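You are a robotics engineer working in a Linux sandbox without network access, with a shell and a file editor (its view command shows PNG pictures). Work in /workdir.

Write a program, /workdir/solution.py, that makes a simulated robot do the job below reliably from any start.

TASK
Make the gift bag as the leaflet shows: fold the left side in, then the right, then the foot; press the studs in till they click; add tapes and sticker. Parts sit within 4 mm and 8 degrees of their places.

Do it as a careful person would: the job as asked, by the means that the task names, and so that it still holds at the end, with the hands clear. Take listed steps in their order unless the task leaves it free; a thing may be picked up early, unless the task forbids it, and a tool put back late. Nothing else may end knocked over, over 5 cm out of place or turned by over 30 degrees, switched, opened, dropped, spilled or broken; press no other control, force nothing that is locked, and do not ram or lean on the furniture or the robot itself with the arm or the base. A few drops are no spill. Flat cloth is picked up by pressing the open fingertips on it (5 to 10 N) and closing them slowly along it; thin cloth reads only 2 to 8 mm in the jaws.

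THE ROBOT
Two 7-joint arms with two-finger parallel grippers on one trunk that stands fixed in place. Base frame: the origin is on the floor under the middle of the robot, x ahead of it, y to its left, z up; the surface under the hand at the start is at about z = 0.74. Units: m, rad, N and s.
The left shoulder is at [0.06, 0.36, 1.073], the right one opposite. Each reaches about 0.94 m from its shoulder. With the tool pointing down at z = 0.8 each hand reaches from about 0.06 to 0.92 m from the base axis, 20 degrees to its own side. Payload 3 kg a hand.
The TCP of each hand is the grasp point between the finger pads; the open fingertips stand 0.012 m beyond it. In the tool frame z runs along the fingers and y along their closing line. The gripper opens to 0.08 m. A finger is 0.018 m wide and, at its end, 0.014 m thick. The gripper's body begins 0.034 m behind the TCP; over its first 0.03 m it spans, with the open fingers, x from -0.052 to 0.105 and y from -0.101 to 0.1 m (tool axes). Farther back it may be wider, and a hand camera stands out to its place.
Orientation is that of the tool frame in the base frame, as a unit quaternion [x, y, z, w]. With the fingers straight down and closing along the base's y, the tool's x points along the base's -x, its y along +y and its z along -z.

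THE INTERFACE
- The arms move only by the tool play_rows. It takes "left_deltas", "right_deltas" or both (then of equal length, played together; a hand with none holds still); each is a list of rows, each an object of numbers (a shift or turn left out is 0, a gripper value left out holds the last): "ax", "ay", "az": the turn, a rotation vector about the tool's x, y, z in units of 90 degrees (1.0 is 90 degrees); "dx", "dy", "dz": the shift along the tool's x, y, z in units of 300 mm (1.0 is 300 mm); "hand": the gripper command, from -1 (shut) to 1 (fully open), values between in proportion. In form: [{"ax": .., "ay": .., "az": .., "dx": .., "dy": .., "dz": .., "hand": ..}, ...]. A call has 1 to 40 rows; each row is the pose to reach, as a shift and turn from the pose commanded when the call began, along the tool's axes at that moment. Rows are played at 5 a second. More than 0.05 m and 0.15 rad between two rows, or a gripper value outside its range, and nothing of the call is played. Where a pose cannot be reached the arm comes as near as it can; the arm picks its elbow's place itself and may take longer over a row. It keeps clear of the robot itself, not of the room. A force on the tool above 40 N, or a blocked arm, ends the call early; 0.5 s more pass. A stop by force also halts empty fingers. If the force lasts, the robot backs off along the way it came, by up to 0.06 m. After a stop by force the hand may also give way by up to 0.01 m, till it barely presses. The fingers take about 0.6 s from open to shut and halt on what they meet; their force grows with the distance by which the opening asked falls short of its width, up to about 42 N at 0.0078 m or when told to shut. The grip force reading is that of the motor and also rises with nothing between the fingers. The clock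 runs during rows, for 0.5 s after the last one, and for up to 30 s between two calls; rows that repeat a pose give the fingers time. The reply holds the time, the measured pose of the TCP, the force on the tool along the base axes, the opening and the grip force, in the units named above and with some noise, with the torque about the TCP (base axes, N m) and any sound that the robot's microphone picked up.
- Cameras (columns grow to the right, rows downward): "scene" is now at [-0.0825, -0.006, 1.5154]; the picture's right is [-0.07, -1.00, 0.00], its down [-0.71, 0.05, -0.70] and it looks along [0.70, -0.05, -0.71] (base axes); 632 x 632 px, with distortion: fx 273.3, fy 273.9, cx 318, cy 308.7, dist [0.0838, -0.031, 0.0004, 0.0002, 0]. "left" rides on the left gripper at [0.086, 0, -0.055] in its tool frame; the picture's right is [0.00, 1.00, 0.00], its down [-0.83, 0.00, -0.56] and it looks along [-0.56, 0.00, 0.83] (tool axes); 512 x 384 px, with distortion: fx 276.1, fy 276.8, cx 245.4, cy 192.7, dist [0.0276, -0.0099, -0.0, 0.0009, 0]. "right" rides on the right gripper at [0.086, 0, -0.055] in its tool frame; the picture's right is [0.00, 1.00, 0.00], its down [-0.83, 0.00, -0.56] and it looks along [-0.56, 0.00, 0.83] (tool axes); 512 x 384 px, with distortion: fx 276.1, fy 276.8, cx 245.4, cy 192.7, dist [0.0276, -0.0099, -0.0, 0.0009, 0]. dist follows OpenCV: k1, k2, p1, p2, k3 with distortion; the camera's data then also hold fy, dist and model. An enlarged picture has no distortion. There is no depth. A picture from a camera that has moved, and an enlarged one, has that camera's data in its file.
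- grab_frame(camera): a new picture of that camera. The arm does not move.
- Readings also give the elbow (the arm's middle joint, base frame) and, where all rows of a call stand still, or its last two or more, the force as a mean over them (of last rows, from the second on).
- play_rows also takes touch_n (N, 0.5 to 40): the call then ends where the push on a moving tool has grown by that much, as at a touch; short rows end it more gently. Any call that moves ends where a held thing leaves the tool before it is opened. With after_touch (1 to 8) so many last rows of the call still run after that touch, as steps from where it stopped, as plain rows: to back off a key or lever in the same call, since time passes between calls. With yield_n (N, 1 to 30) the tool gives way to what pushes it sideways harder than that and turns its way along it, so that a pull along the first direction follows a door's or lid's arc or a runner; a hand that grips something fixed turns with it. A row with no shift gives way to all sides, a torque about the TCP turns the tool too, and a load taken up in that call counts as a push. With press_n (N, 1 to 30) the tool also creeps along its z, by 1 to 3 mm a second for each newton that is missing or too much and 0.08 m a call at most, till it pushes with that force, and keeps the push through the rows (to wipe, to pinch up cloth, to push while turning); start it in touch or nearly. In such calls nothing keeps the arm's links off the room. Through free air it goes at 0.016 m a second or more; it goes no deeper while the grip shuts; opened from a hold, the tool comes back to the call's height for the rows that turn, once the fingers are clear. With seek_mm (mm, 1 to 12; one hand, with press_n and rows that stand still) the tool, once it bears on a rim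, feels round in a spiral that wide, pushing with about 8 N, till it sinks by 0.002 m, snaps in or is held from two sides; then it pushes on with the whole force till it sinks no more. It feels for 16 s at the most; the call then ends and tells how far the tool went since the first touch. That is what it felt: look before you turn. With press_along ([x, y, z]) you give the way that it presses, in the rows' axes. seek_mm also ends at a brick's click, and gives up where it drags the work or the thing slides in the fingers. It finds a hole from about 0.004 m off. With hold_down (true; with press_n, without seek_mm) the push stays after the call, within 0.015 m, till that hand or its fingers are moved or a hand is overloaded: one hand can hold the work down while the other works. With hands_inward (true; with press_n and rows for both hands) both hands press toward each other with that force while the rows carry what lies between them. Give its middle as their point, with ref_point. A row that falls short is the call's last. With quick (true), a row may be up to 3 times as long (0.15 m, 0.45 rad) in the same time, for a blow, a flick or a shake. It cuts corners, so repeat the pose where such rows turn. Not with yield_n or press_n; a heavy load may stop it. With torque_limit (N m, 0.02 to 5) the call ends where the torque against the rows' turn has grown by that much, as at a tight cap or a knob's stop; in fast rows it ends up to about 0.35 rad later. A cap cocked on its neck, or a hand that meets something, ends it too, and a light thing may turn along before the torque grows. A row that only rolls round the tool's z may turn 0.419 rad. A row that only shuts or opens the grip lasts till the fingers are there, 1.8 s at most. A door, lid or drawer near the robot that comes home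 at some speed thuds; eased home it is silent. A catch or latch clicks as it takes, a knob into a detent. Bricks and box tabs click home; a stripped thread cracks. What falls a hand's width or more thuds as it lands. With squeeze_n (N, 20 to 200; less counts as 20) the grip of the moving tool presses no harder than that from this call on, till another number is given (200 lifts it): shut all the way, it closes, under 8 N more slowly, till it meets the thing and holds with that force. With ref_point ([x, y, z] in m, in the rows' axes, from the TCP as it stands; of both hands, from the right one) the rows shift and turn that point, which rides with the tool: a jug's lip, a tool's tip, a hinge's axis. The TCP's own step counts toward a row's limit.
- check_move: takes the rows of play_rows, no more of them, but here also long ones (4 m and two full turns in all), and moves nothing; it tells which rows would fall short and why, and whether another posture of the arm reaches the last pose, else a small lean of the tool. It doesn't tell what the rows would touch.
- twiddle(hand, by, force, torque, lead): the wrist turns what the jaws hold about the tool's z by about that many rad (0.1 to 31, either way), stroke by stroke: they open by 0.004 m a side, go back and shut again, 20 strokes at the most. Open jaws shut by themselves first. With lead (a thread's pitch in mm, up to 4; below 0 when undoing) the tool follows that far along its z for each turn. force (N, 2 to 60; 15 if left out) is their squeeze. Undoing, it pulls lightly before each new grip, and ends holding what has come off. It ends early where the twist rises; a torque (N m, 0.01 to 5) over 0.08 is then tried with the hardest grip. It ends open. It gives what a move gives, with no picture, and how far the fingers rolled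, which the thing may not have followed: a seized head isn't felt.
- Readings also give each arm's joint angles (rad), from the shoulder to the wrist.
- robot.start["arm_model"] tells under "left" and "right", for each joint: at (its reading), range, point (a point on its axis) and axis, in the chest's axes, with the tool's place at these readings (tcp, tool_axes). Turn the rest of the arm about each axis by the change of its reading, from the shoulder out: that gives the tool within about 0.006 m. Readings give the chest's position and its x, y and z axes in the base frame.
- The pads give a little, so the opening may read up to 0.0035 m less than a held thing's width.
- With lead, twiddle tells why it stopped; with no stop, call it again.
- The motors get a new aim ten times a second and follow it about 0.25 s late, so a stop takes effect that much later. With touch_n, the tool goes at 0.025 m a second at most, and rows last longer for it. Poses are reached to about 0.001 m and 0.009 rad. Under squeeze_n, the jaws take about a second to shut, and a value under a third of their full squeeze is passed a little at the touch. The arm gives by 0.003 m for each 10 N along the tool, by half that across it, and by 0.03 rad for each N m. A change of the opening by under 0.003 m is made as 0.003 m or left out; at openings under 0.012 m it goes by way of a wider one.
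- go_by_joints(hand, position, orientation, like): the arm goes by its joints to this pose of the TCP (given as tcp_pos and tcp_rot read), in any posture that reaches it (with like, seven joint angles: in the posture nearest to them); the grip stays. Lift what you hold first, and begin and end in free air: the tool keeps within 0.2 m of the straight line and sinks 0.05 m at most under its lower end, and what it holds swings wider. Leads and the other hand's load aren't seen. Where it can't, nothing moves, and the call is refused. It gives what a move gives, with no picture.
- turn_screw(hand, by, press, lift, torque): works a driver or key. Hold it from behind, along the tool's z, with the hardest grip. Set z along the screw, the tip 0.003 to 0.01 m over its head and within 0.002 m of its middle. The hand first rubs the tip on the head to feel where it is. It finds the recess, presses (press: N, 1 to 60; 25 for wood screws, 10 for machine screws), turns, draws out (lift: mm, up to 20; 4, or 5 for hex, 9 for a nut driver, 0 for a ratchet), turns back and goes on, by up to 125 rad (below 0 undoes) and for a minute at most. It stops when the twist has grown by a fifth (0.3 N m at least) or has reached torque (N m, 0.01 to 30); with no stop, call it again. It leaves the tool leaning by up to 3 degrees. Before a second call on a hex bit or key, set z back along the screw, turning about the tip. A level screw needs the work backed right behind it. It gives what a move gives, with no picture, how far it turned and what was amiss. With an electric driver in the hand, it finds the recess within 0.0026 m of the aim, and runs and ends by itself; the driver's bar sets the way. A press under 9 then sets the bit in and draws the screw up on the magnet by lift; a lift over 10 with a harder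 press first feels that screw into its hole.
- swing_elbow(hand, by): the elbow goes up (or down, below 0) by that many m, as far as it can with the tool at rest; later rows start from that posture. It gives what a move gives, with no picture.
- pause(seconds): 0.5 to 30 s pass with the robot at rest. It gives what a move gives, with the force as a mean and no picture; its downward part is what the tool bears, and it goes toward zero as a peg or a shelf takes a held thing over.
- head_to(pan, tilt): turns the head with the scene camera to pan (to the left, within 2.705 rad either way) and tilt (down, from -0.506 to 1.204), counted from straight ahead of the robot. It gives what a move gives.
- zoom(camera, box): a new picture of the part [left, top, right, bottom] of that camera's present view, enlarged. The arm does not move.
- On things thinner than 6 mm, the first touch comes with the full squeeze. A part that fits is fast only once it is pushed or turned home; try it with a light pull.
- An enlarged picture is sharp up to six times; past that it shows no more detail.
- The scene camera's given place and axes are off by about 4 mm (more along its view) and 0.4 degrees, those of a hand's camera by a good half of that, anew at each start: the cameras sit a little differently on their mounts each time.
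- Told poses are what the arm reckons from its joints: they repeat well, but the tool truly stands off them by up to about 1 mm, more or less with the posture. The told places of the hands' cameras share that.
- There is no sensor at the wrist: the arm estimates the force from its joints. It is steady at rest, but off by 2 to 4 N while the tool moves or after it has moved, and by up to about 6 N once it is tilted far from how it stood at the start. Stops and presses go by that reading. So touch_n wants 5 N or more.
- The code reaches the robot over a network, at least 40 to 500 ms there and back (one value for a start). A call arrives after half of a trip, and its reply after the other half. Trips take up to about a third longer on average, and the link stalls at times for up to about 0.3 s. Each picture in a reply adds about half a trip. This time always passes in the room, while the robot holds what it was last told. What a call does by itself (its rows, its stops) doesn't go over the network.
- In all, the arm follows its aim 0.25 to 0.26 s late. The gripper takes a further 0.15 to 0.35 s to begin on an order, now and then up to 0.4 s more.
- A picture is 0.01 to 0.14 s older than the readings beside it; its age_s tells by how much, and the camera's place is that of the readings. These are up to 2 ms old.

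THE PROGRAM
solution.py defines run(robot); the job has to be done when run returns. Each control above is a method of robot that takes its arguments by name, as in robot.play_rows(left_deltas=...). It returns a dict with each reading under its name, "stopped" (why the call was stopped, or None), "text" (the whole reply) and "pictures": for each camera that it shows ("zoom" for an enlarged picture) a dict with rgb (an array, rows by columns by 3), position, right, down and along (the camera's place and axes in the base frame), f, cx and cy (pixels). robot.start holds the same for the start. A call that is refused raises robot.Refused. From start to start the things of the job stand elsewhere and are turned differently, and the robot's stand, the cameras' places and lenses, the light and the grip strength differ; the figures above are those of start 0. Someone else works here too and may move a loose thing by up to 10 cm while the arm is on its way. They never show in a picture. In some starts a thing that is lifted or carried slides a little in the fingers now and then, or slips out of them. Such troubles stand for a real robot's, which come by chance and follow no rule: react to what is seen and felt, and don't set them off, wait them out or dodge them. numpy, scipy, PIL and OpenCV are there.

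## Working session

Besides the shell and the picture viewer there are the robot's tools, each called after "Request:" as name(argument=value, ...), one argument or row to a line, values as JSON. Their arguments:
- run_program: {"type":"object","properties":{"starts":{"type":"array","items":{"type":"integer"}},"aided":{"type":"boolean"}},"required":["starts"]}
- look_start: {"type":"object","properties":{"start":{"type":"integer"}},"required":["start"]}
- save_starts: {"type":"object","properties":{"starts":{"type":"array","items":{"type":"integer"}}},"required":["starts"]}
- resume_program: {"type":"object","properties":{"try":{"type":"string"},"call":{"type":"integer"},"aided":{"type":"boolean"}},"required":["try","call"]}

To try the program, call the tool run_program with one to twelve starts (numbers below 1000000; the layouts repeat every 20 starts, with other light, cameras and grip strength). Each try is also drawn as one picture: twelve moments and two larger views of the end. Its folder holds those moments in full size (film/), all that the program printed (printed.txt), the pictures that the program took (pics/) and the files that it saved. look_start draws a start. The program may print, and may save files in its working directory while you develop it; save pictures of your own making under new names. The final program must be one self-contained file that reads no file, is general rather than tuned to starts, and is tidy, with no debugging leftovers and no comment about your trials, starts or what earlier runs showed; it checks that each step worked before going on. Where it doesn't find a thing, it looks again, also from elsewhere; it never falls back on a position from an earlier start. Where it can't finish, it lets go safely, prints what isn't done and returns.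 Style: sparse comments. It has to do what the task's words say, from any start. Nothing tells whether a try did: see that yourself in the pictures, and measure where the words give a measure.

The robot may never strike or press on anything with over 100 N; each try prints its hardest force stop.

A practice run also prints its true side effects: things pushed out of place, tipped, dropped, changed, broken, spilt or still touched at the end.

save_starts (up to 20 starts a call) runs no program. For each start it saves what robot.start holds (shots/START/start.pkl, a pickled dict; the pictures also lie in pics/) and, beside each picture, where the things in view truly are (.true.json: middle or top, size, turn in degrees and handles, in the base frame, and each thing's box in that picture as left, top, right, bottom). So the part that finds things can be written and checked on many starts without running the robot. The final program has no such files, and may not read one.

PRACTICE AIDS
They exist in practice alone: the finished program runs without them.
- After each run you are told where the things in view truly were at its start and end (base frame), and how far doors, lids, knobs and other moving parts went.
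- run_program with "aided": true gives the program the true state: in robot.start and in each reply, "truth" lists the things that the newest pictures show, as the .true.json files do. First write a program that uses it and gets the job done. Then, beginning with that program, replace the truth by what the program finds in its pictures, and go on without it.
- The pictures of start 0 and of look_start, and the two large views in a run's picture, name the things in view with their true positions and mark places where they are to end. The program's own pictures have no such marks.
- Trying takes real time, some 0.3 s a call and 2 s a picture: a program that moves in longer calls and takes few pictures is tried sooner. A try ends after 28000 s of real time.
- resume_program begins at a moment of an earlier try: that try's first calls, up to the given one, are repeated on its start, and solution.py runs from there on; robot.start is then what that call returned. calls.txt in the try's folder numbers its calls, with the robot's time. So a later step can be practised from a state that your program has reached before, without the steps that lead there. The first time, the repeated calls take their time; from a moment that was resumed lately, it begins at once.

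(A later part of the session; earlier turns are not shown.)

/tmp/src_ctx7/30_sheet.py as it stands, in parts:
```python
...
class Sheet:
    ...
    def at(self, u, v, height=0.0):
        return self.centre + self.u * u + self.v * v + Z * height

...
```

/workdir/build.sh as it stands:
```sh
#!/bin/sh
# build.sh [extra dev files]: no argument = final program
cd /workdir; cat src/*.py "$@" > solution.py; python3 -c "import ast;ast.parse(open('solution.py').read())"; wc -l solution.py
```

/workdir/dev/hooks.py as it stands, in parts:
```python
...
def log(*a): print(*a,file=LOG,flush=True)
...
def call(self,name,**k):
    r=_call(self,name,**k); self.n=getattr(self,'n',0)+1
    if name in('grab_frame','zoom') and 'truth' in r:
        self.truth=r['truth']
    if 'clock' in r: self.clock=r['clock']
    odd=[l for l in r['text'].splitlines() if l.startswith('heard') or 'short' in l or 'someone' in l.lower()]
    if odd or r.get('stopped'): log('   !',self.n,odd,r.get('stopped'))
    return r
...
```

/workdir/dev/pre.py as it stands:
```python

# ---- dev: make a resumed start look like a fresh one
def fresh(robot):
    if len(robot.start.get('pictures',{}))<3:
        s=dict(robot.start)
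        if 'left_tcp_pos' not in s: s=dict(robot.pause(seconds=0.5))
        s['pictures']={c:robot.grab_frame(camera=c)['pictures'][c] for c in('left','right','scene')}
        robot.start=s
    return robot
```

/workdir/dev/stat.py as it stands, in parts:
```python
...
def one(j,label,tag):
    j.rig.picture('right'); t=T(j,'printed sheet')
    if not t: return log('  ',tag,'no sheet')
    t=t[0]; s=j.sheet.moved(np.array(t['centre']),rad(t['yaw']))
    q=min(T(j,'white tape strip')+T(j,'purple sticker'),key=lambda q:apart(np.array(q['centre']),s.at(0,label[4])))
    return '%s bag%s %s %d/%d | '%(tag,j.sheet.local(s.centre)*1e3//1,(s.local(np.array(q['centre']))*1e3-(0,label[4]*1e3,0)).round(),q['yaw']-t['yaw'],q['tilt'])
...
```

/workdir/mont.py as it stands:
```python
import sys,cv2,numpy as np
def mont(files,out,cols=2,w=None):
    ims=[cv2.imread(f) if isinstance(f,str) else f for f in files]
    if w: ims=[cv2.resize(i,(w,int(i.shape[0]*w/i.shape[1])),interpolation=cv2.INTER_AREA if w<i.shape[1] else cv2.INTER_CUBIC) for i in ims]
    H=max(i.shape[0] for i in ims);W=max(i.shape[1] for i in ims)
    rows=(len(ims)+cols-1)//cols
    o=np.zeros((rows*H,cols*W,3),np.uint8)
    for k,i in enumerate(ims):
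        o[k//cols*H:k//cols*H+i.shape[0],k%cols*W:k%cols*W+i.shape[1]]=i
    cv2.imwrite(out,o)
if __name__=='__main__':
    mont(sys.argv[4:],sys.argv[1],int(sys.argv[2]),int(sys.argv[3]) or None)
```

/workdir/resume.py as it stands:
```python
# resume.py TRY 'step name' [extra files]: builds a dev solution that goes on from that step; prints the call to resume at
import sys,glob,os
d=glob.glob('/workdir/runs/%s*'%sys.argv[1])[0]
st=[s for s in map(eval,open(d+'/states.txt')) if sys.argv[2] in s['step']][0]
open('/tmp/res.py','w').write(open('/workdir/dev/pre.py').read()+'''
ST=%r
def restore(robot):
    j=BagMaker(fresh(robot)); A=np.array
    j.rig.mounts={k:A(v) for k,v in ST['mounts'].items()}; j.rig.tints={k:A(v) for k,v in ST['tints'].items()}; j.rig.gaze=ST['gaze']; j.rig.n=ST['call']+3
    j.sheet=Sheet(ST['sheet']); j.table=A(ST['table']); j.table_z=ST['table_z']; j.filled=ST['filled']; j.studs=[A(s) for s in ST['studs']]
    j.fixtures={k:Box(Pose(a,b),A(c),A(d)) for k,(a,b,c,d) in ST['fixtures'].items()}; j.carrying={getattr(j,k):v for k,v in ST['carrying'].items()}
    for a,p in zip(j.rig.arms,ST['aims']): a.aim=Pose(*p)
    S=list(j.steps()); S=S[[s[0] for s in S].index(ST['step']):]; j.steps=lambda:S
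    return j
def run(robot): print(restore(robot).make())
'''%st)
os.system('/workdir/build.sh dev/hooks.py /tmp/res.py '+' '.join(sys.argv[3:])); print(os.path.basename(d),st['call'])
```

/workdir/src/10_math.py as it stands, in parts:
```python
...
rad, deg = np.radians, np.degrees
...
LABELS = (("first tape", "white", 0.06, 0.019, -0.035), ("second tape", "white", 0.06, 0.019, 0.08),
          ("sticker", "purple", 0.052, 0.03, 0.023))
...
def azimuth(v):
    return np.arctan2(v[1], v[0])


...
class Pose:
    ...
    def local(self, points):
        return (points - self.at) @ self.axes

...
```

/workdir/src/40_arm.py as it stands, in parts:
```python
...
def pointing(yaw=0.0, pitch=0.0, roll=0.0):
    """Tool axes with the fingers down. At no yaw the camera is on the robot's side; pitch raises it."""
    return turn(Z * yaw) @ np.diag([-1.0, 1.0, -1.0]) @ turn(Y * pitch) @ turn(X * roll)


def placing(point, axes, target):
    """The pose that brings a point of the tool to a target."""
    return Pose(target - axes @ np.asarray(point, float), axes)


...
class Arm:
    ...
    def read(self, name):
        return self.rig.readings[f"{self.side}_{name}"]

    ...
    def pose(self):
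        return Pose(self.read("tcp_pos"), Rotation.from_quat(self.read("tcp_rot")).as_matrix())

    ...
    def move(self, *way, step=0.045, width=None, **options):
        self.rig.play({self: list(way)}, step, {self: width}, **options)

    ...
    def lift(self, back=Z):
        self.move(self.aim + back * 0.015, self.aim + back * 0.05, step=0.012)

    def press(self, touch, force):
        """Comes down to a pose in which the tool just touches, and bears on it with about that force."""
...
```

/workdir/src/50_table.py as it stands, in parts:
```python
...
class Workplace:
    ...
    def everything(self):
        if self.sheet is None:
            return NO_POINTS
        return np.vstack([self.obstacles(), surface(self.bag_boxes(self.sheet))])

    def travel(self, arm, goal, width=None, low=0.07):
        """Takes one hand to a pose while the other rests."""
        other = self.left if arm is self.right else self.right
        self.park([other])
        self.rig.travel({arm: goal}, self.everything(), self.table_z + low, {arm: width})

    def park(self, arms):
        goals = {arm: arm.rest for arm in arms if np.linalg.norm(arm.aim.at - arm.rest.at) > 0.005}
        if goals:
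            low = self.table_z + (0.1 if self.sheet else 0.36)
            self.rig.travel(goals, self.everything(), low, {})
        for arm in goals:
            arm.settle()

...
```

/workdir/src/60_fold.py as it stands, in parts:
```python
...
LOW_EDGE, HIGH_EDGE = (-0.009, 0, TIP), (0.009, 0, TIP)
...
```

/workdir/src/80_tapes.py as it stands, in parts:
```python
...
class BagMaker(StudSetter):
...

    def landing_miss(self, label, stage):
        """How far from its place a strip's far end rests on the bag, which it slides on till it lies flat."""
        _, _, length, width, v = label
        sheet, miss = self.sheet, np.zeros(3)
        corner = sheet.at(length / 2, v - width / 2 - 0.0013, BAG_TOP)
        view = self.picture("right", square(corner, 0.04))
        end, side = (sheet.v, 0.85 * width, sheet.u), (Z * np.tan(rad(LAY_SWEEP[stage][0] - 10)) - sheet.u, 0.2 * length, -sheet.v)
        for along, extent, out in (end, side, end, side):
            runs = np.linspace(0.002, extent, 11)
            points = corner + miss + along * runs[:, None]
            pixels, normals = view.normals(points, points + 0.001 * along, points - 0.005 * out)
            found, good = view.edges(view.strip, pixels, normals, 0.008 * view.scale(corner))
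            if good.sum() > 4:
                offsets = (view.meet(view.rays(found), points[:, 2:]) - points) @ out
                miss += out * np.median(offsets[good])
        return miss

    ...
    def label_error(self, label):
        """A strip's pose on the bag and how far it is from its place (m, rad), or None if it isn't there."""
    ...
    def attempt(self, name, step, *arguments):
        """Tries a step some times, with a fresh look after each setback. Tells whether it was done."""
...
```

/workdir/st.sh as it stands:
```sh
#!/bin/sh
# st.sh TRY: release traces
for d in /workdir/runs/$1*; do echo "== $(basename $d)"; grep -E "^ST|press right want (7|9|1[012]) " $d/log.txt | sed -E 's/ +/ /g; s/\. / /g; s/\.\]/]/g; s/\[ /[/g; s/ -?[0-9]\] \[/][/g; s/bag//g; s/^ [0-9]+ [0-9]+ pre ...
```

Request:
run_program(
  starts=[60,61,62,63,65,66],
  aided=true,
)

```text
start 60: the program ran to its end; ended at 609 s after 370 calls; force stops 0; side effects: none; picture: runs/090_start60/film.png
truly, at the start (base frame, m): printed sheet middle [0.708, 0.084, 0.74], turned -99.0 degrees; white tape strip middle [0.639, -0.302, 0.785], turned -66.0 degrees; white tape strip middle [0.694, -0.278, 0.785], turned -66.0 degrees; purple sticker middle [0.753, -0.25, 0.786], turned -66.0 degrees; gold press stud middle [0.689, 0.266, 0.747], turned 38.0 degrees; gold press stud middle [0.815, 0.303, 0.747], turned 67.0 degrees; gold press stud middle [0.645, 0.16, 0.748], turned -151.0 degrees; printed sheet right flap middle [0.69, -0.039, 0.756], turned to 19.7 degrees (shut 180.0, open 0.0); stud holder middle [0.718, 0.34, 0.748], turned -90.0 degrees; tape strip holder middle [0.707, -0.294, 0.762], turned -66.0 degrees; printed sheet left flap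 middle [0.728, 0.206, 0.756], turned to 19.7 degrees (shut 180.0, open 0.0); printed sheet foot flap middle [0.581, 0.104, 0.751], turned to 32.0 degrees (shut 180.0, open 0.0)
truly, at the end (base frame, m): printed sheet middle [0.608, -0.011, 0.74], turned -82.0 degrees; white tape strip middle [0.574, -0.015, 0.744], turned -82.0 degrees; white tape strip middle [0.69, -0.025, 0.744], turned -88.0 degrees; purple sticker middle [0.63, -0.007, 0.744], turned -82.0 degrees; gold press stud middle [0.52, -0.023, 0.749], turned 47.0 degrees; gold press stud middle [0.512, 0.031, 0.749], turned 73.0 degrees; gold press stud middle [0.527, -0.078, 0.749], turned -142.0 degrees; bagged purple dress middle [0.304, -0.764, 0.845], turned 90.0 degrees
truly, parts that move: printed sheet right flap turns from 180 (shut) to 0 (open) degrees: 19.7 at the start, 19.2 to 180.3 on the way, 179.7 at the end; printed sheet left flap turns from 180 (shut) to 0 (open) degrees: 19.7 at the start, 18.8 to 180.3 on the way, 179.6 at the end; printed sheet foot flap turns from 180 (shut) to 0 (open) degrees: 32 at the start, 32 to 180.3 on the way, 179.6 at the end
Not done: the second tape lies 25 mm and 7 degrees off

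start 61: the program ran to its end; ended at 558 s after 345 calls; force stops 0; side effects: none; picture: runs/090_start61/film.png
truly, at the start (base frame, m): printed sheet middle [0.478, -0.086, 0.74], turned -92.0 degrees; white tape strip middle [0.453, -0.358, 0.785], turned -90.0 degrees; white tape strip middle [0.513, -0.358, 0.785], turned -90.0 degrees; purple sticker middle [0.578, -0.355, 0.786], turned -90.0 degrees; gold press stud middle [0.383, 0.183, 0.747], turned -115.0 degrees; gold press stud middle [0.465, -0.026, 0.748], turned 18.0 degrees; gold press stud middle [0.351, 0.065, 0.747], turned -162.0 degrees; tape strip holder middle [0.518, -0.378, 0.762], turned -90.0 degrees; leaflet middle [0.723, -0.072, 0.873], turned -90.0 degrees; printed sheet right flap middle [0.475, -0.21, 0.756], turned to 19.7 degrees (shut 180.0, open 0.0); stud holder middle [0.468, 0.19, 0.748], turned -90.0 degrees; printed sheet left flap middle [0.484, 0.037, 0.756], turned to 19.7 degrees (shut 180.0, open 0.0)
truly, at the end (base frame, m): printed sheet middle [0.487, 0.007, 0.74], turned -93.0 degrees; white tape strip middle [0.452, 0.011, 0.744], turned -93.0 degrees; white tape strip middle [0.568, 0.0, 0.744], turned -93.0 degrees; purple sticker middle [0.506, 0.012, 0.744], turned -93.0 degrees; gold press stud middle [0.398, 0.012, 0.749], turned -118.0 degrees; gold press stud middle [0.395, -0.043, 0.749], turned 15.0 degrees; gold press stud middle [0.401, 0.067, 0.749], turned -166.0 degrees; tape strip holder middle [0.518, -0.377, 0.762], turned -90.0 degrees; box lid middle [0.63, 0.82, 0.897], turned -90.0 degrees
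truly, parts that move: printed sheet right flap turns from 180 (shut) to 0 (open) degrees: 19.7 at the start, 19.7 to 180.3 on the way, 179.7 at the end; printed sheet left flap turns from 180 (shut) to 0 (open) degrees: 19.7 at the start, 19.1 to 180.3 on the way, 179.6 at the end; printed sheet foot flap turns from 180 (shut) to 0 (open) degrees: 32 at the start, 32 to 180.3 on the way, 179.6 at the end
Not done: the sticker lies 7 mm and 0 degrees off

start 62: the program ran to its end; ended at 476 s after 271 calls; force stops 1, the hardest at 40 N; side effects: seam tape is still touched; picture: runs/090_start62/film.png
truly, at the start (base frame, m): printed sheet middle [0.427, -0.11, 0.74], turned -109.0 degrees; white tape strip middle [0.34, -0.448, 0.785], turned -74.0 degrees; white tape strip middle [0.398, -0.432, 0.785], turned -74.0 degrees; purple sticker middle [0.46, -0.412, 0.786], turned -74.0 degrees; gold press stud middle [0.49, 0.142, 0.747], turned -99.0 degrees; gold press stud middle [0.439, -0.093, 0.748], turned 32.0 degrees; gold press stud middle [0.521, -0.063, 0.748], turned -70.0 degrees; leaflet middle [0.685, -0.097, 0.873], turned -92.0 degrees; printed sheet right flap middle [0.388, -0.227, 0.756], turned to 19.5 degrees (shut 180.0, open 0.0); tape strip holder middle [0.408, -0.449, 0.762], turned -74.0 degrees; printed sheet left flap middle [0.468, 0.007, 0.756], turned to 19.5 degrees (shut 180.0, open 0.0); stud holder middle [0.418, 0.19, 0.748], turned -90.0 degrees; printed sheet foot flap middle [0.306, -0.068, 0.751], turned to 32.0 degrees (shut 180.0, open 0.0)
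truly, at the end (base frame, m): printed sheet middle [0.451, -0.072, 0.74], turned -91.0 degrees; white tape strip middle [0.416, -0.071, 0.744], turned -91.0 degrees; white tape strip middle [0.42, -0.479, 1.075], turned -82.0 degrees; purple sticker middle [0.46, -0.412, 0.786], turned -74.0 degrees; gold press stud middle [0.362, -0.071, 0.749], turned -62.0 degrees; gold press stud middle [0.363, -0.016, 0.749], turned 31.0 degrees; gold press stud middle [0.362, -0.126, 0.749], turned -115.0 degrees; tape strip holder middle [0.408, -0.449, 0.762], turned -74.0 degrees; box lid middle [0.58, 0.82, 0.897], turned -90.0 degrees
truly, parts that move: printed sheet right flap turns from 180 (shut) to 0 (open) degrees: 19.5 at the start, 18.6 to 180.3 on the way, 179.7 at the end; printed sheet left flap turns from 180 (shut) to 0 (open) degrees: 19.5 at the start, 19.5 to 180.3 on the way, 179.6 at the end; printed sheet foot flap turns from 180 (shut) to 0 (open) degrees: 32 at the start, 32 to 180.3 on the way, 179.6 at the end
taking the second tape: the move stopped (stopped in row 1 (right hand): the force on the tool passed its limit at 40 N (the readings are from after the stop); the commanded pose is now the measured one)
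taking the second tape: no second tape is on the holder
taking the second tape: no second tape is on the holder
taking the second tape: no second tape is on the holder
taking the second tape: no second tape is on the holder
taking the second tape: no second tape is on the holder
Not done: taking the second tape; laying the second tape; smoothing the second tape; taking the sticker; laying the sticker; smoothing the sticker

start 63: the program ran to its end; ended at 620 s after 385 calls; force stops 0; side effects: none; picture: runs/090_start63/film.png
truly, at the start (base frame, m): printed sheet middle [0.49, 0.015, 0.74], turned -110.0 degrees; white tape strip middle [0.368, -0.167, 0.785], turned -102.0 degrees; white tape strip middle [0.426, -0.18, 0.785], turned -102.0 degrees; purple sticker middle [0.49, -0.192, 0.786], turned -102.0 degrees; printed sheet right flap middle [0.45, -0.102, 0.756], turned to 19.7 degrees (shut 180.0, open 0.0); tape strip holder middle [0.427, -0.201, 0.762], turned -102.0 degrees; leaflet middle [0.736, 0.011, 0.873], turned -90.0 degrees; stud holder middle [0.468, 0.29, 0.748], turned -90.0 degrees; printed sheet left flap middle [0.532, 0.131, 0.756], turned to 19.7 degrees (shut 180.0, open 0.0); printed sheet foot flap middle [0.369, 0.058, 0.751], turned to 32.0 degrees (shut 180.0, open 0.0)
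truly, at the end (base frame, m): printed sheet middle [0.499, 0.072, 0.74], turned -90.0 degrees; white tape strip middle [0.579, 0.073, 0.744], turned -89.0 degrees; white tape strip middle [0.464, 0.074, 0.744], turned -90.0 degrees; purple sticker middle [0.523, 0.072, 0.744], turned -91.0 degrees; gold press stud middle [0.41, 0.017, 0.749], turned 48.0 degrees; gold press stud middle [0.41, 0.127, 0.749], turned 167.0 degrees; gold press stud middle [0.41, 0.072, 0.749], turned 80.0 degrees; stud holder middle [0.468, 0.29, 0.748], turned -90.0 degrees; tape strip holder middle [0.427, -0.201, 0.762], turned -102.0 degrees
truly, parts that move: printed sheet right flap turns from 180 (shut) to 0 (open) degrees: 19.7 at the start, 19.2 to 180.3 on the way, 179.7 at the end; printed sheet left flap turns from 180 (shut) to 0 (open) degrees: 19.7 at the start, 17.9 to 180.3 on the way, 179.6 at the end; printed sheet foot flap turns from 180 (shut) to 0 (open) degrees: 32 at the start, 32 to 180.3 on the way, 179.6 at the end
The gift bag is made.

start 65: the program ran to its end; ended at 332 s after 183 calls; force stops 0; side effects: none; picture: runs/090_start65/film.png
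truly, at the start (base frame, m): printed sheet middle [0.414, 0.028, 0.74], turned -110.0 degrees; white tape strip middle [0.368, -0.285, 0.785], turned -121.0 degrees; white tape strip middle [0.42, -0.316, 0.785], turned -121.0 degrees; purple sticker middle [0.477, -0.347, 0.786], turned -121.0 degrees; gold press stud middle [0.486, 0.223, 0.747], turned -7.0 degrees; gold press stud middle [0.314, 0.187, 0.747], turned -20.0 degrees; gold press stud middle [0.348, 0.225, 0.747], turned 177.0 degrees; printed sheet right flap middle [0.373, -0.089, 0.756], turned to 19.7 degrees (shut 180.0, open 0.0); printed sheet left flap middle [0.458, 0.143, 0.756], turned to 19.7 degrees (shut 180.0, open 0.0); tape strip holder middle [0.414, -0.335, 0.762], turned -121.0 degrees; leaflet middle [0.681, 0.124, 0.873], turned -92.0 degrees; stud holder middle [0.418, 0.29, 0.748], turned -90.0 degrees; printed sheet foot flap middle [0.294, 0.072, 0.751], turned to 32.0 degrees (shut 180.0, open 0.0)
truly, at the end (base frame, m): printed sheet middle [0.442, 0.064, 0.74], turned -91.0 degrees; white tape strip middle [0.368, -0.285, 0.785], turned -121.0 degrees; white tape strip middle [0.42, -0.316, 0.785], turned -121.0 degrees; purple sticker middle [0.477, -0.347, 0.786], turned -121.0 degrees; gold press stud middle [0.353, 0.066, 0.749], turned -9.0 degrees; gold press stud middle [0.379, 0.359, 0.747], turned -40.0 degrees; gold press stud middle [0.282, 0.303, 0.747], turned -155.0 degrees; tape strip holder middle [0.414, -0.335, 0.762], turned -121.0 degrees; stud holder middle [0.418, 0.29, 0.748], turned -90.0 degrees
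truly, parts that move: printed sheet right flap turns from 180 (shut) to 0 (open) degrees: 19.7 at the start, 17.7 to 180.3 on the way, 179.7 at the end; printed sheet left flap turns from 180 (shut) to 0 (open) degrees: 19.7 at the start, 19.7 to 180.3 on the way, 179.6 at the end; printed sheet foot flap turns from 180 (shut) to 0 (open) degrees: 32 at the start, 32 to 180.3 on the way, 179.6 at the end
setting stud 1: the fingers missed the stud
setting stud 2: the stud isn't to be seen there
setting stud 2: the stud isn't to be seen there
setting stud 2: the stud isn't to be seen there
setting stud 2: the stud isn't to be seen there
setting stud 2: the stud isn't to be seen there
setting stud 2: the stud isn't to be seen there
Not done: setting stud 2; setting stud 3; taking the first tape; laying the first tape; smoothing the first tape; taking the second tape; laying the second tape; smoothing the second tape; taking the sticker; laying the sticker; smoothing the sticker

start 66: the program ran to its end; ended at 677 s after 440 calls; force stops 1, the hardest at 40 N; side effects: none; picture: runs/090_start66/film.png
truly, at the start (base frame, m): printed sheet middle [0.457, -0.036, 0.74], turned -64.0 degrees; white tape strip middle [0.488, -0.333, 0.785], turned -124.0 degrees; white tape strip middle [0.538, -0.367, 0.785], turned -124.0 degrees; purple sticker middle [0.592, -0.402, 0.786], turned -124.0 degrees; gold press stud middle [0.417, 0.187, 0.747], turned -106.0 degrees; gold press stud middle [0.593, 0.283, 0.747], turned -99.0 degrees; gold press stud middle [0.425, -0.043, 0.748], turned -37.0 degrees; printed sheet right flap middle [0.512, -0.147, 0.756], turned to 19.7 degrees (shut 180.0, open 0.0); tape strip holder middle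 [0.531, -0.386, 0.762], turned -124.0 degrees; printed sheet foot flap middle [0.342, -0.092, 0.751], turned to 32.0 degrees (shut 180.0, open 0.0); stud holder middle [0.468, 0.24, 0.748], turned -90.0 degrees; leaflet middle [0.73, -0.039, 0.873], turned -89.0 degrees; printed sheet left flap middle [0.404, 0.075, 0.756], turned to 19.7 degrees (shut 180.0, open 0.0)
truly, at the end (base frame, m): printed sheet middle [0.497, 0.013, 0.74], turned -88.0 degrees; white tape strip middle [0.462, 0.013, 0.744], turned -88.0 degrees; white tape strip middle [0.577, 0.013, 0.744], turned -89.0 degrees; purple sticker middle [0.52, 0.014, 0.744], turned -88.0 degrees; gold press stud middle [0.406, 0.065, 0.749], turned -14.0 degrees; gold press stud middle [0.409, -0.045, 0.749], turned -57.0 degrees; gold press stud middle [0.408, 0.01, 0.749], turned -36.0 degrees; tape strip holder middle [0.531, -0.386, 0.762], turned -124.0 degrees; stud holder middle [0.468, 0.24, 0.748], turned -90.0 degrees
truly, parts that move: printed sheet right flap turns from 180 (shut) to 0 (open) degrees: 19.7 at the start, 19.5 to 180.3 on the way, 179.7 at the end; printed sheet foot flap turns from 180 (shut) to 0 (open) degrees: 32 at the start, 32 to 180.3 on the way, 179.6 at the end; printed sheet left flap turns from 180 (shut) to 0 (open) degrees: 19.7 at the start, 17.6 to 180.3 on the way, 179.6 at the end
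setting stud 3: the stud has gone
setting stud 3: the stud missed its socket
The gift bag is made.
```

```bash
cd /workdir && ./st.sh 090 260; for s in 60 61 62 63 66; do echo == $s; grep -E "landing_miss|peel w|!.*(force|left|thud)" runs/090_start$s/log.txt | sed -E 's/ +/ /g; s/landing_miss/lm/; s/bag//' | cut -c1-110; done
```

```text
== 090_start60
 load 6.8 depth 4.6 sunk 0.6	ST p5 [0 -2][9 1 17] 0/11 | gap [-1 -1][5 -0 17] 0/21 | pres [-3 0][10 1 19] 0/33 | open [0 1][0 1 8] 0/15 | up [-2 -1][0 1 4] 0/0 | 
 load 9.3 depth 6.2 sunk 1.3	ST p5 [1 -1][10 1 16] 0/9 | gap [-6 0][25 -0 5] -6/0 | pres [-6 1][25 -1 4] -6/0 | open [-5 1][25 -0 4] -5/0 | up [-6 0][25 -0 4] -5/0 | 
 load 9.1 depth 6.4 sunk 1.1	ST p5 [0 1][8 -1 16] 0/11 | gap [0 1][4 -0 16] 0/25 | pres [-1 2][6 -1 15] 0/21 | open [2 4][0 -1 7] 0/13 | up [0 1][-1 -1 4] 0/0 | 
== 090_start61
 load 10.2 depth 3.6 sunk 0.4	ST p5 [1 -1][8 0 17] 0/7 | gap [1 -1][4 0 17] 0/16 | pres [1 0][8 0 15] 0/6 | open [3 0][-2 1 5] 0/4 | up [2 -1][-1 1 4] 0/0 | 
 load 10.0 depth 4.7 sunk 0.9	ST p5 [1 -1][9 0 16] 0/9 | gap [0 -1][6 0 17] -1/20 | pres [-1 -1][11 1 16] 0/16 | open [1 0][4 1 8] 0/15 | up [0 -1][3 0 3] 0/1 | 
 load 8.2 depth 4.1 sunk 0.6	ST p5 [-1 -1][6 -4 20] -1/40 | gap [-12 -1][6 -4 20] -1/44 | pres [-4 2][4 -4 16] 0/18 | open [-7 2][-6 -3 3] 0/0 | up [-7 1][-6 -3 4] 0/0 | 
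== 090_start62
 load 10.3 depth 3.9 sunk 0.9	ST p5 [1 -1][9 -0 16] -1/8 | gap [1 -1][5 -0 17] -1/17 | pres [1 -1][8 -0 15] -1/9 | open [3 0][-0 -0 5] 0/5 | up [2 -1][-1 -0 4] 0/0 | 
== 090_start63
 load 6.8 depth 3.9 sunk 1.2	ST p5 [1 -1][9 0 16] 0/12 | gap [0 -1][6 0 18] 0/22 | pres [0 -1][9 0 15] 0/8 | open [2 0][-1 -0 5] 0/6 | up [1 0][-1 -0 4] 0/0 | 
 load 6.7 depth 3.9 sunk 1.2	ST p5 [0 -1][10 0 16] 1/9 | gap [0 -1][6 0 17] 1/25 | pres [1 0][9 0 17] 1/19 | open [1 1][1 0 9] 0/17 | up [2 0][-0 1 4] 1/0 | 
 load 6.0 depth 5.2 sunk 1.1	ST p5 [0 -1][8 0 15] 0/11 | gap [0 -1][3 0 16] 1/25 | pres [-1 0][6 0 15] 0/16 | open [0 0][1 0 7] -1/12 | up [-1 -2][1 1 4] -1/0 | 
== 090_start65
== 090_start66
 load 8.9 depth 2.9 sunk 0.8	ST p5 [2 -1][9 -0 15] 0/6 | gap [2 -1][6 1 17] 0/15 | pres [3 0][7 1 16] 0/15 | open [0 1][-1 0 7] 0/11 | up [-1 0][0 1 4] 0/0 | 
 load 10.6 depth 3.8 sunk 1.1	ST p5 [4 -1][10 1 16] -1/8 | gap [6 -1][6 1 14] -1/15 | pres [6 -1][8 1 12] -1/0 | open [7 0][3 1 5] -1/0 | up [6 -1][3 1 4] -1/0 | 
 load 9.8 depth 4.4 sunk 0.8	ST p5 [3 0][8 -0 14] 0/10 | gap [2 0][5 -0 16] 0/22 | pres [2 1][6 -0 15] 0/19 | open [5 1][-0 1 7] 0/11 | up [4 0][-0 0 4] 0/0 | 
== 60
 239 387 peel w 0.0002
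 245 396 lm 2 [-1.8 1. ] [-2. -1. -1.] [14. -0. 29.] -1/58 | 
 248 398 lm 3 [0.3 0.1] [-2. -1. -1.] [12. -0. 25.] 0/45 | 
 293 482 peel w 0.0002
 300 491 lm 2 [-1.8 1.3] [-1. -1. -1.] [11. 1. 29.] 0/57 | 
 303 494 lm 3 [-0.2 0.5] [-1. -1. -1.] [10. 1. 25.] 0/46 | 
 337 556 peel w 0.0000
 343 565 lm 2 [-1.9 1.9] [-2. 0. -1.] [11. -0. 26.] 0/58 | 
 346 567 lm 3 [0.4 0.4] [-2. 0. -1.] [11. -1. 22.] 0/44 | 
== 61
 231 374 peel w 0.0000
 237 382 lm 2 [ 1.9 -0.5] [-1. -1. -1.] [16. 0. 27.] -1/52 | 
 240 384 lm 3 [ 0.1 -0.1] [-1. -1. -1.] [12. 0. 25.] -1/44 | 
 270 439 peel w 0.0000
 276 447 lm 2 [-2.7 1.3] [-1. -1. -1.] [13. 0. 29.] -2/58 | 
 279 449 lm 3 [0. 0.] [-1. -1. -1.] [12. 0. 25.] -2/45 | 
 311 508 peel w 0.0000
 318 517 lm 2 [8.5 3.6] [-1. -1. -2.] [15. -2. 30.] 0/36 | 
 321 520 lm 3 [1.4 6.6] [-1. -1. -2.] [ 9. -2. 30.] -1/36 | 
 324 521 lm 3 [-0.2 4.3] [-1. -1. -2.] [ 7. -4. 30.] -1/36 | 
== 62
 220 390 peel w 0.0004
 227 399 lm 2 [-1.2 0.6] [ 0. -2. -2.] [13. 0. 29.] -1/56 | 
 230 402 lm 3 [-0.4 -0.2] [ 0. -2. -2.] [12. 0. 25.] -1/44 | 
 ! 259 [] stopped in row 1 (right hand): the force on the tool passed its limit at 40 N (the readings are from
== 63
 275 453 peel w 0.0003
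 281 460 lm 2 [1.1 0.2] [-2. -2. -1.] [15. 0. 29.] -1/54 | 
 284 462 lm 3 [ 0.2 -0.4] [-2. -2. -1.] [13. 0. 25.] -1/46 | 
 314 514 peel w 0.0003
 320 521 lm 2 [-1.6 1.6] [-2. -1. -2.] [14. 0. 29.] 1/59 | 
 323 523 lm 3 [0.2 0.9] [-2. -1. -2.] [13. 0. 25.] 1/46 | 
 354 577 peel w 0.0000
 360 584 lm 2 [-2.7 2.1] [-2. -2. -2.] [11. 1. 26.] 1/58 | 
 363 586 lm 3 [0.4 0.2] [-2. -2. -2.] [11. 1. 22.] 1/44 | 
== 66
 ! 236 [] stopped in row 1 (left hand): the force on the tool passed its limit at 40 N (the readings are from 
 327 508 peel w 0.0002
 333 516 lm 2 [-1.1 0.3] [ 1. -1. -2.] [12. -0. 28.] -1/55 | 
 336 517 lm 3 [-0.8 -0.3] [ 1. -1. -2.] [10. -0. 25.] -1/44 | 
 365 568 peel w 0.0002
 371 575 lm 2 [-3.3 0.5] [ 0. -1. -2.] [11. 1. 29.] 0/61 | 
 374 577 lm 3 [-1.6 0.3] [ 0. -1. -2.] [10. 1. 25.] 0/46 | 
 377 578 lm 3 [ 0. -0.] [ 0. -1. -2.] [12. 1. 24.] 0/45 | 
 409 632 peel w 0.0000
 415 640 lm 2 [-3.3 1.9] [ 1. -1. -2.] [11. 1. 26.] 1/59 | 
 418 642 lm 3 [-0.8 -0.4] [ 1. -1. -2.] [10. 1. 22.] 0/44 | 
```

```bash
cd /workdir && cat > pic.py <<'E'
# pic.py TRY call... : file names of the pictures taken by these calls (next picture at or after the call)
import sys,glob,re
def pics(t):
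    d=glob.glob('/workdir/runs/%s*'%t)[0]
    calls=[l.split() for l in open(d+'/calls.txt') if l[0].isdigit()]
    shots=[int(c[0]) for c in calls if c[-1] in('grab_frame','zoom')]
    return d,shots
if __name__=='__main__':
    d,shots=pics(sys.argv[1]); fs=sorted(glob.glob(d+'/pics/*.png'))
    print(len(shots),len(fs)); print([f.split('/')[-1][:-4] for f in fs[-int(sys.argv[2]):]]); print(shots[-int(sys.argv[2]):])
E
python3 pic.py 090_start60 36; python3 pic.py 090_start61 16
```

```text
104 107
['297_right', '299_right', '301_right', '304_right', '310_zoom', '313_left', '324_zoom', '326_right', '334_right', '336_right', '339_right', '342_zoom', '343_right', '345_zoom', '346_right', '348_right', '350_right', '357_right', '359_right', '361_right', '363_right', '370_zoom', '373_right', '381_right', '383_right', '385_right', '387_zoom', '388_right', '390_zoom', '391_right', '393_right', '395_right', '404_right', '406_right', '408_right', '410_right']
[259, 261, 263, 265, 271, 273, 284, 286, 293, 295, 298, 300, 301, 303, 304, 306, 308, 315, 317, 319, 321, 327, 330, 337, 339, 341, 343, 344, 346, 347, 349, 351, 359, 361, 363, 365]
108 111
['346_right', '353_right', '355_right', '358_right', '360_zoom', '361_right', '364_zoom', '365_right', '367_zoom', '368_right', '370_right', '372_right', '377_right', '379_right', '381_right', '383_right']
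[304, 311, 313, 316, 318, 319, 321, 322, 324, 325, 327, 329, 334, 336, 338, 340]
```

```bash
cd /workdir && cat > crop.py <<'E'
# crop.py out cols x0 y0 x1 y1 scale files...
import sys,cv2
from mont import mont
x0,y0,x1,y1=map(int,sys.argv[3:7]); s=float(sys.argv[7])
mont([cv2.resize(cv2.imread(f)[y0:y1,x0:x1],None,fx=s,fy=s,interpolation=cv2.INTER_CUBIC) for f in sys.argv[8:]],sys.argv[1],int(sys.argv[2]))
E
a=runs/090_start60/pics; b=runs/090_start61/pics; python3 crop.py /tmp/m.png 4 150 170 390 350 1.3 $a/346_right.png $a/348_right.png $a/350_right.png $a/357_right.png $a/391_right.png $a/393_right.png $a/395_right.png $a/404_right.png $b/361_right.png $b/365_right.png $b/370_right.png $b/372_right.png
```

```text
(no output)
```

View /tmp/m.png

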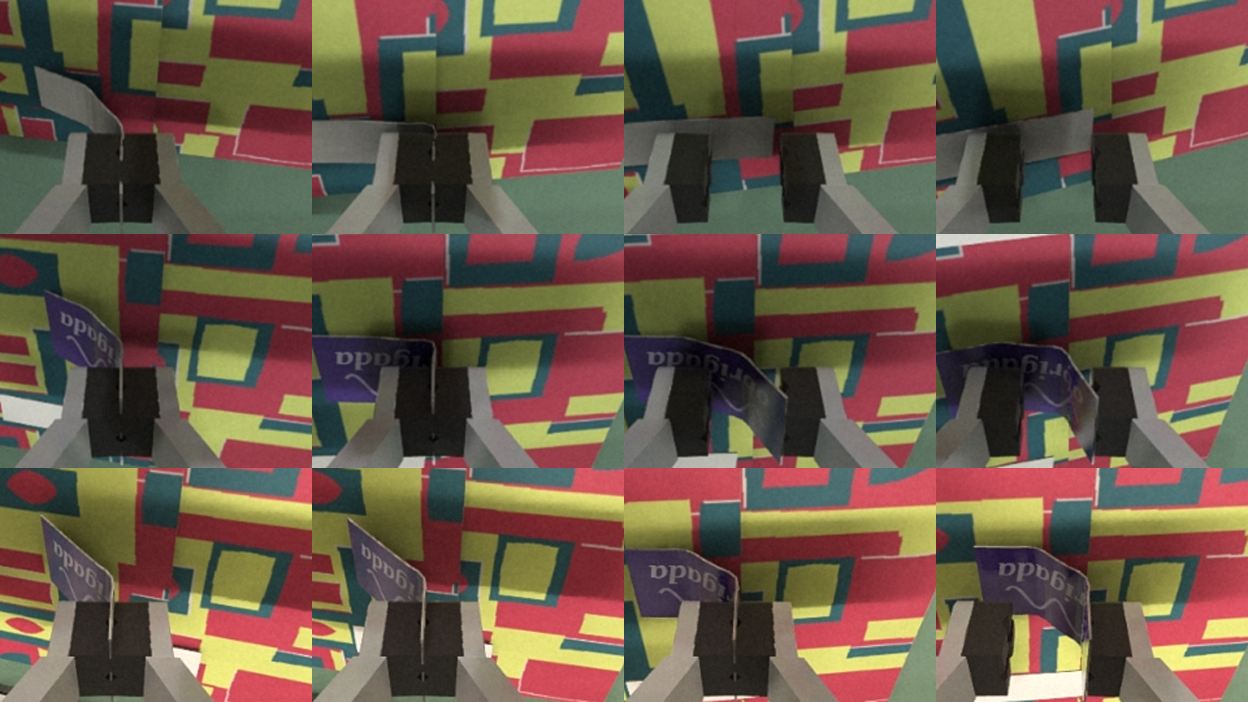

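```bash
cd /workdir && ls dev runs/081*; ls -t /tmp/*.py | head -20; f=$(ls runs/081*/*.py 2>/dev/null | head -1); echo $f; [ -n "$f" ] && tail -32 $f | cut -c1-220; tail -22 runs/081*/log.txt | cut -c1-200
```

```text
dev:
allt.py
base.py
close.py
crease.py
cycles.py
e1.py
e10.py
e11.py
e12.py
e13.py
e14.py
e15.py
e16.py
e2.py
e3.py
e4.py
e5.py
e6.py
e7.py
e8.py
e9.py
hang.py
hangs.py
hooks.py
laytest.py
pre.py
putcyc.py
stat.py
trace.py
trace2.py
verb.py

runs/081_start53:
calls.txt
film
film.png
log.txt
pics
printed.txt
solution.py
states.txt
/tmp/e.py
/tmp/res.py
/tmp/x.py
/tmp/t.py
/tmp/g.py
/tmp/f.py
/tmp/m.py
/tmp/c.py
runs/081_start53/solution.py
    _g(a,w)
    if a.side=='right' and w==FIRST_GAP: OUT.append(one(JOB[0],JOB[1],'gap'))
Arm.grip=g
_lg=BagMaker.let_go
def lg(s,l):
    _lg(s,l); OUT.append(one(s,l,'up')); log('ST',*OUT); OUT.clear()
BagMaker.let_go=lg
def nudge_test(j,label,tests):
    sheet=j.sheet; v=label[4]; lean=rad(40)
    hold=placing(LOW_EDGE,pointing(azimuth(-sheet.u),lean),sheet.at(-0.065,v+0.11 if v<0 else v-0.09,0.002))
    def spot(): return placing(LOW_EDGE,pointing(azimuth(sheet.u),lean),sheet.at(0.003,v,0.0035))
    log('clear',clearance(hand_boxes(hold,0.0),surface(hand_boxes(spot(),0.0))),j.left.slack(hold),j.right.slack(spot()))
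    j.rig.travel({j.left:hold+Z*0.06+sheet.u*-0.02,j.right:spot()+Z*0.06+sheet.u*0.02},j.everything(),j.table_z+0.13,{j.left:0.0,j.right:0.0})
    j.left.move(hold+Z*0.02); j.left.press(hold,15.0)
    j.right.move(spot()+Z*0.02)
    log(one(j,label,'before'))
    for f,du,dv in tests:
        j.right.press(spot(),f)
        a=j.right.aim
        j.right.move(a+sheet.u*du+sheet.v*dv,step=0.001)
        F=j.right.read('contact_force'); moved=sheet.local(sheet.centre+j.right.pose.at-a.at)*1e3
        j.right.move(j.right.aim+Z*0.015,step=0.003)
        log(f,du,dv,F,moved,one(j,label,'after'))
    for a in j.rig.arms: a.lift()
    j.park(j.rig.arms)
def run(robot):
    j=restore(robot)
    for k,label in enumerate(LABELS):
        j.attempt('take',j.peel,label); j.attempt('lay',j.lay,label); j.label_error(label)
        if k!=1: nudge_test(j,label,[(5,0.005,0),(5,-0.005,0),(10,0.005,0),(10,-0.005,0),(7,0,0.005),(7,0,-0.005)])
        j.attempt('smooth',j.smooth,label)
    j.park(j.rig.arms)
 337   518  landing_miss 2 [-2.1 -0.6]  bag[-1. -1. -2.] [12. -0. 26.] 0/56 | 
 340   520  landing_miss 3 [0.6 0.2]  bag[-1. -1. -2.] [12.  1. 22.] 0/42 | 
 348   528  press right want 7 load 5.6 depth 2.2 sunk 1.2
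ST p5 bag[ 0. -1. -1.] [ 7.  0. 15.] 0/15 |  gap bag[-9. -1. -2.] [ 6. -1. 15.] 0/8 |  pres bag[-12.  -1.  -2.] [10. -0. 19.] 1/51 |  open bag[-11.   0.  -2.] [-0. -1.  4.] 1/0 |  up bag[-11.  -1.  -2
 355   537  label_error seen [-0.3 21.9] 0.0 true [(array([-0.5, 22.2,  4. ]), 1.0)]
clear 0.019999999999999928 0.15554353044783992 0.17573557502807652
 361   548  press left want 15 load 11.8 depth 4.9 sunk -0.3
before bag[ 0.  0. -2.] [-0. -1.  4.] 1/0 | 
 365   552  press right want 5 load 6.6 depth 1.0 sunk 1.0
5 0.005 0 [1.2, 0.5, 0.3] [ 5.4 -0.4 -0. ] after bag[ 1.  0. -2.] [-0. -1.  4.] 1/0 | 
 371   558  press right want 5 load 4.2 depth 1.8 sunk 0.9
5 -0.005 0 [1.3, -3.4, 4.3] [-2.9 -0.4  0.8] after bag[ 1.  0. -2.] [-0. -1.  4.] 1/0 | 
 377   566  press right want 10 load 10.0 depth 3.3 sunk 1.3
10 0.005 0 [0.3, 5.9, 8.7] [ 2.7 -0.5  2.2] after bag[ 1.  0. -2.] [-0. -1.  4.] 1/0 | 
 384   574  press right want 10 load 10.2 depth 3.9 sunk 1.1
10 -0.005 0 [-0.2, -6.2, 9.4] [-1.7  0.1  2.8] after bag[ 0.  0. -2.] [-0. -1.  4.] 1/0 | 
 390   581  press right want 7 load 7.0 depth 2.2 sunk 1.2
7 0 0.005 [-3.8, 0.5, 8.5] [0.3 2.3 1. ] after bag[ 0.  0. -2.] [-0. -1.  4.] 1/0 | 
 396   588  press right want 7 load 7.9 depth 2.2 sunk 1.1
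7 0 -0.005 [4.8, -1.8, 6.5] [ 1.  -3.4  1.2] after bag[ 0.  0. -2.] [-0. -1.  4.] 1/0 | 
 403   601 >attempt smooth
 406   606  label_error seen [-0.3 21.9] 0.0 true [(array([-0.1, 22.2,  4. ]), 0.0)]
```

```bash
cd /workdir
cat > dev/nudge.py <<'E'
def nudge_test(j,label,tests):
    sheet=j.sheet; v=label[4]; lean=rad(40)
    hold=placing(LOW_EDGE,pointing(azimuth(-sheet.u),lean),sheet.at(-0.065,v+0.11 if v<0 else v-0.09,0.002))
    def spot(u,dv=0): return placing(LOW_EDGE,pointing(azimuth(sheet.u),lean),sheet.at(u,v+dv,0.0035))
    j.rig.travel({j.left:hold+Z*0.06+sheet.u*-0.02,j.right:spot(0)+Z*0.06+sheet.u*0.02},j.everything(),j.table_z+0.13,{j.left:0.0,j.right:0.0})
    j.left.move(hold+Z*0.02); j.left.press(hold,25.0)
    log(one(j,label,'before'))
    for f,u0,v0,du,dv in tests:
        j.right.move(spot(u0,v0)+Z*0.015,step=0.01)
        j.right.press(spot(u0,v0),f)
        a=j.right.aim; Fs=[]
        for k in (1,2,3):
            j.right.move(a+(sheet.u*du+sheet.v*dv)*k/3,step=0.002)
            Fs.append(np.r_[sheet.local(sheet.centre+j.right.read('contact_force')),sheet.local(sheet.centre+j.right.pose.at-a.at)[:2]*1e3].round().astype(int).tolist())
        j.right.move(j.right.aim+Z*0.015,step=0.003)
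        log('N',f,du,dv,Fs,one(j,label,'after'))
    for a in j.rig.arms: a.lift()
    j.park(j.rig.arms)
def run(robot):
    j=restore(robot)
    label=LABELS[0]
    j.attempt('take',j.peel,label); j.attempt('lay',j.lay,label); j.label_error(label)
    nudge_test(j,label,[(4,0.003,0,0.018,0),(4,0.018,0,-0.018,0),(8,0.003,0,0.02,0),(8,0.02,0,-0.02,0),(5,0.005,0,0,0.012),(5,0.005,0,0,-0.012),(3,0.055,0,-0.035,0)])
E
python3 resume.py 075_start53 'taking the first' dev/stat.py dev/nudge.py
```

```text
1764 solution.py
075_start53 185
```

Request:
resume_program(
  try="075_start53",
  call=185,
  aided=true,
)

```text
start 53: the program ran to its end; ended at 434 s after 113 calls; force stops 0; side effects: none; picture: runs/091_start53/film.png
truly, at the start (base frame, m): printed sheet middle [0.429, -0.097, 0.74], turned -98.0 degrees; white tape strip middle [0.426, -0.386, 0.785], turned -126.0 degrees; white tape strip middle [0.475, -0.422, 0.785], turned -126.0 degrees; purple sticker middle [0.529, -0.458, 0.786], turned -126.0 degrees; gold press stud middle [0.445, 0.17, 0.747], turned -78.0 degrees; gold press stud middle [0.594, -0.089, 0.747], turned 46.0 degrees; gold press stud middle [0.588, -0.131, 0.747], turned 168.0 degrees; printed sheet left flap middle [0.448, 0.025, 0.756], turned to 19.5 degrees (shut 180.0, open 0.0); tape strip holder middle [0.467, -0.441, 0.762], turned -126.0 degrees; printed sheet right flap middle [0.414, -0.22, 0.756], turned to 19.5 degrees (shut 180.0, open 0.0); stud holder middle [0.452, 0.202, 0.748], turned -126.0 degrees; leaflet middle [0.73, -0.129, 0.873], turned -91.0 degrees; printed sheet foot flap middle [0.303, -0.08, 0.751], turned to 32.0 degrees (shut 180.0, open 0.0)
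truly, at the end (base frame, m): printed sheet middle [0.455, -0.066, 0.74], turned -99.0 degrees; white tape strip middle [0.419, -0.063, 0.744], turned -99.0 degrees; white tape strip middle [0.475, -0.422, 0.785], turned -126.0 degrees; purple sticker middle [0.529, -0.458, 0.786], turned -126.0 degrees; gold press stud middle [0.359, -0.107, 0.749], turned -146.0 degrees; gold press stud middle [0.367, -0.053, 0.749], turned 38.0 degrees; gold press stud middle [0.375, 0.002, 0.749], turned 158.0 degrees; tape strip holder middle [0.467, -0.441, 0.762], turned -126.0 degrees; stud holder middle [0.453, 0.203, 0.748], turned -126.0 degrees; box lid middle [0.63, 0.82, 0.897], turned -90.0 degrees
truly, parts that move: printed sheet left flap turns from 180 (shut) to 0 (open) degrees: 19.5 at the start, 19.5 to 180.3 on the way, 179.6 at the end; printed sheet right flap turns from 180 (shut) to 0 (open) degrees: 19.5 at the start, 19.5 to 180.3 on the way, 179.7 at the end; printed sheet foot flap turns from 180 (shut) to 0 (open) degrees: 32 at the start, 32 to 179.6 on the way, 179.6 at the end
```

```bash
cd /workdir && grep -E "^N |^ST|before|!" runs/091*/log.txt | sed -E 's/ +/ /g' | cut -c1-230
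```

```text
ST p5 bag[ 2. 0. -1.] [ 9. -0. 17.] 0/13 | gap bag[ 1. -1. -2.] [ 6. -1. 18.] 0/22 | pres bag[ 1. 1. -2.] [11. -1. 16.] 0/16 | open bag[ 2. 2. -2.] [ 4. -1. 8.] 0/14 | up bag[ 2. 1. -2.] [ 3. -1. 4.] 0/1 | 
before bag[ 0. 1. -2.] [ 3. -1. 4.] 0/0 | 
N 4 0.018 0 [[-3, 2, 4, 6, -1], [-3, 2, 3, 12, -2], [-4, 1, 2, 18, -1]] after bag[ 0. 2. -2.] [ 3. -1. 4.] 0/0 | 
N 4 -0.018 0 [[4, 2, 4, -4, -1], [3, 0, 2, -11, -1], [5, 0, 4, -17, -1]] after bag[ 0. 3. -2.] [ 3. -1. 4.] 0/0 | 
N 8 0.02 0 [[-4, 2, 7, 4, 0], [-7, 1, 8, 11, -1], [-6, 1, 8, 18, -1]] after bag[ 1. 3. -2.] [ 2. -1. 4.] 0/0 | 
N 8 -0.02 0 [[6, 0, 6, -4, -1], [5, 2, 5, -11, -1], [6, 2, 7, -18, -1]] after bag[ 0. 3. -2.] [ 3. -1. 4.] 0/0 | 
N 5 0 0.012 [[1, -3, 8, 1, 2], [3, -5, 10, 1, 6], [2, -4, 7, 1, 10]] after bag[-1. 4. -2.] [ 3. -2. 4.] -1/0 | 
N 5 0 -0.012 [[3, 7, 4, 1, -3], [0, 7, 6, 1, -7], [1, 6, 5, 1, -11]] after bag[ 0. 3. -2.] [ 3. -1. 4.] 0/0 | 
N 3 -0.035 0 [[5, 1, 2, -10, -1], [4, 1, 3, -22, -1], [5, -1, 5, -34, -1]] after bag[-3. 1. -2.] [ 3. -1. 4.] 0/0 | 
```

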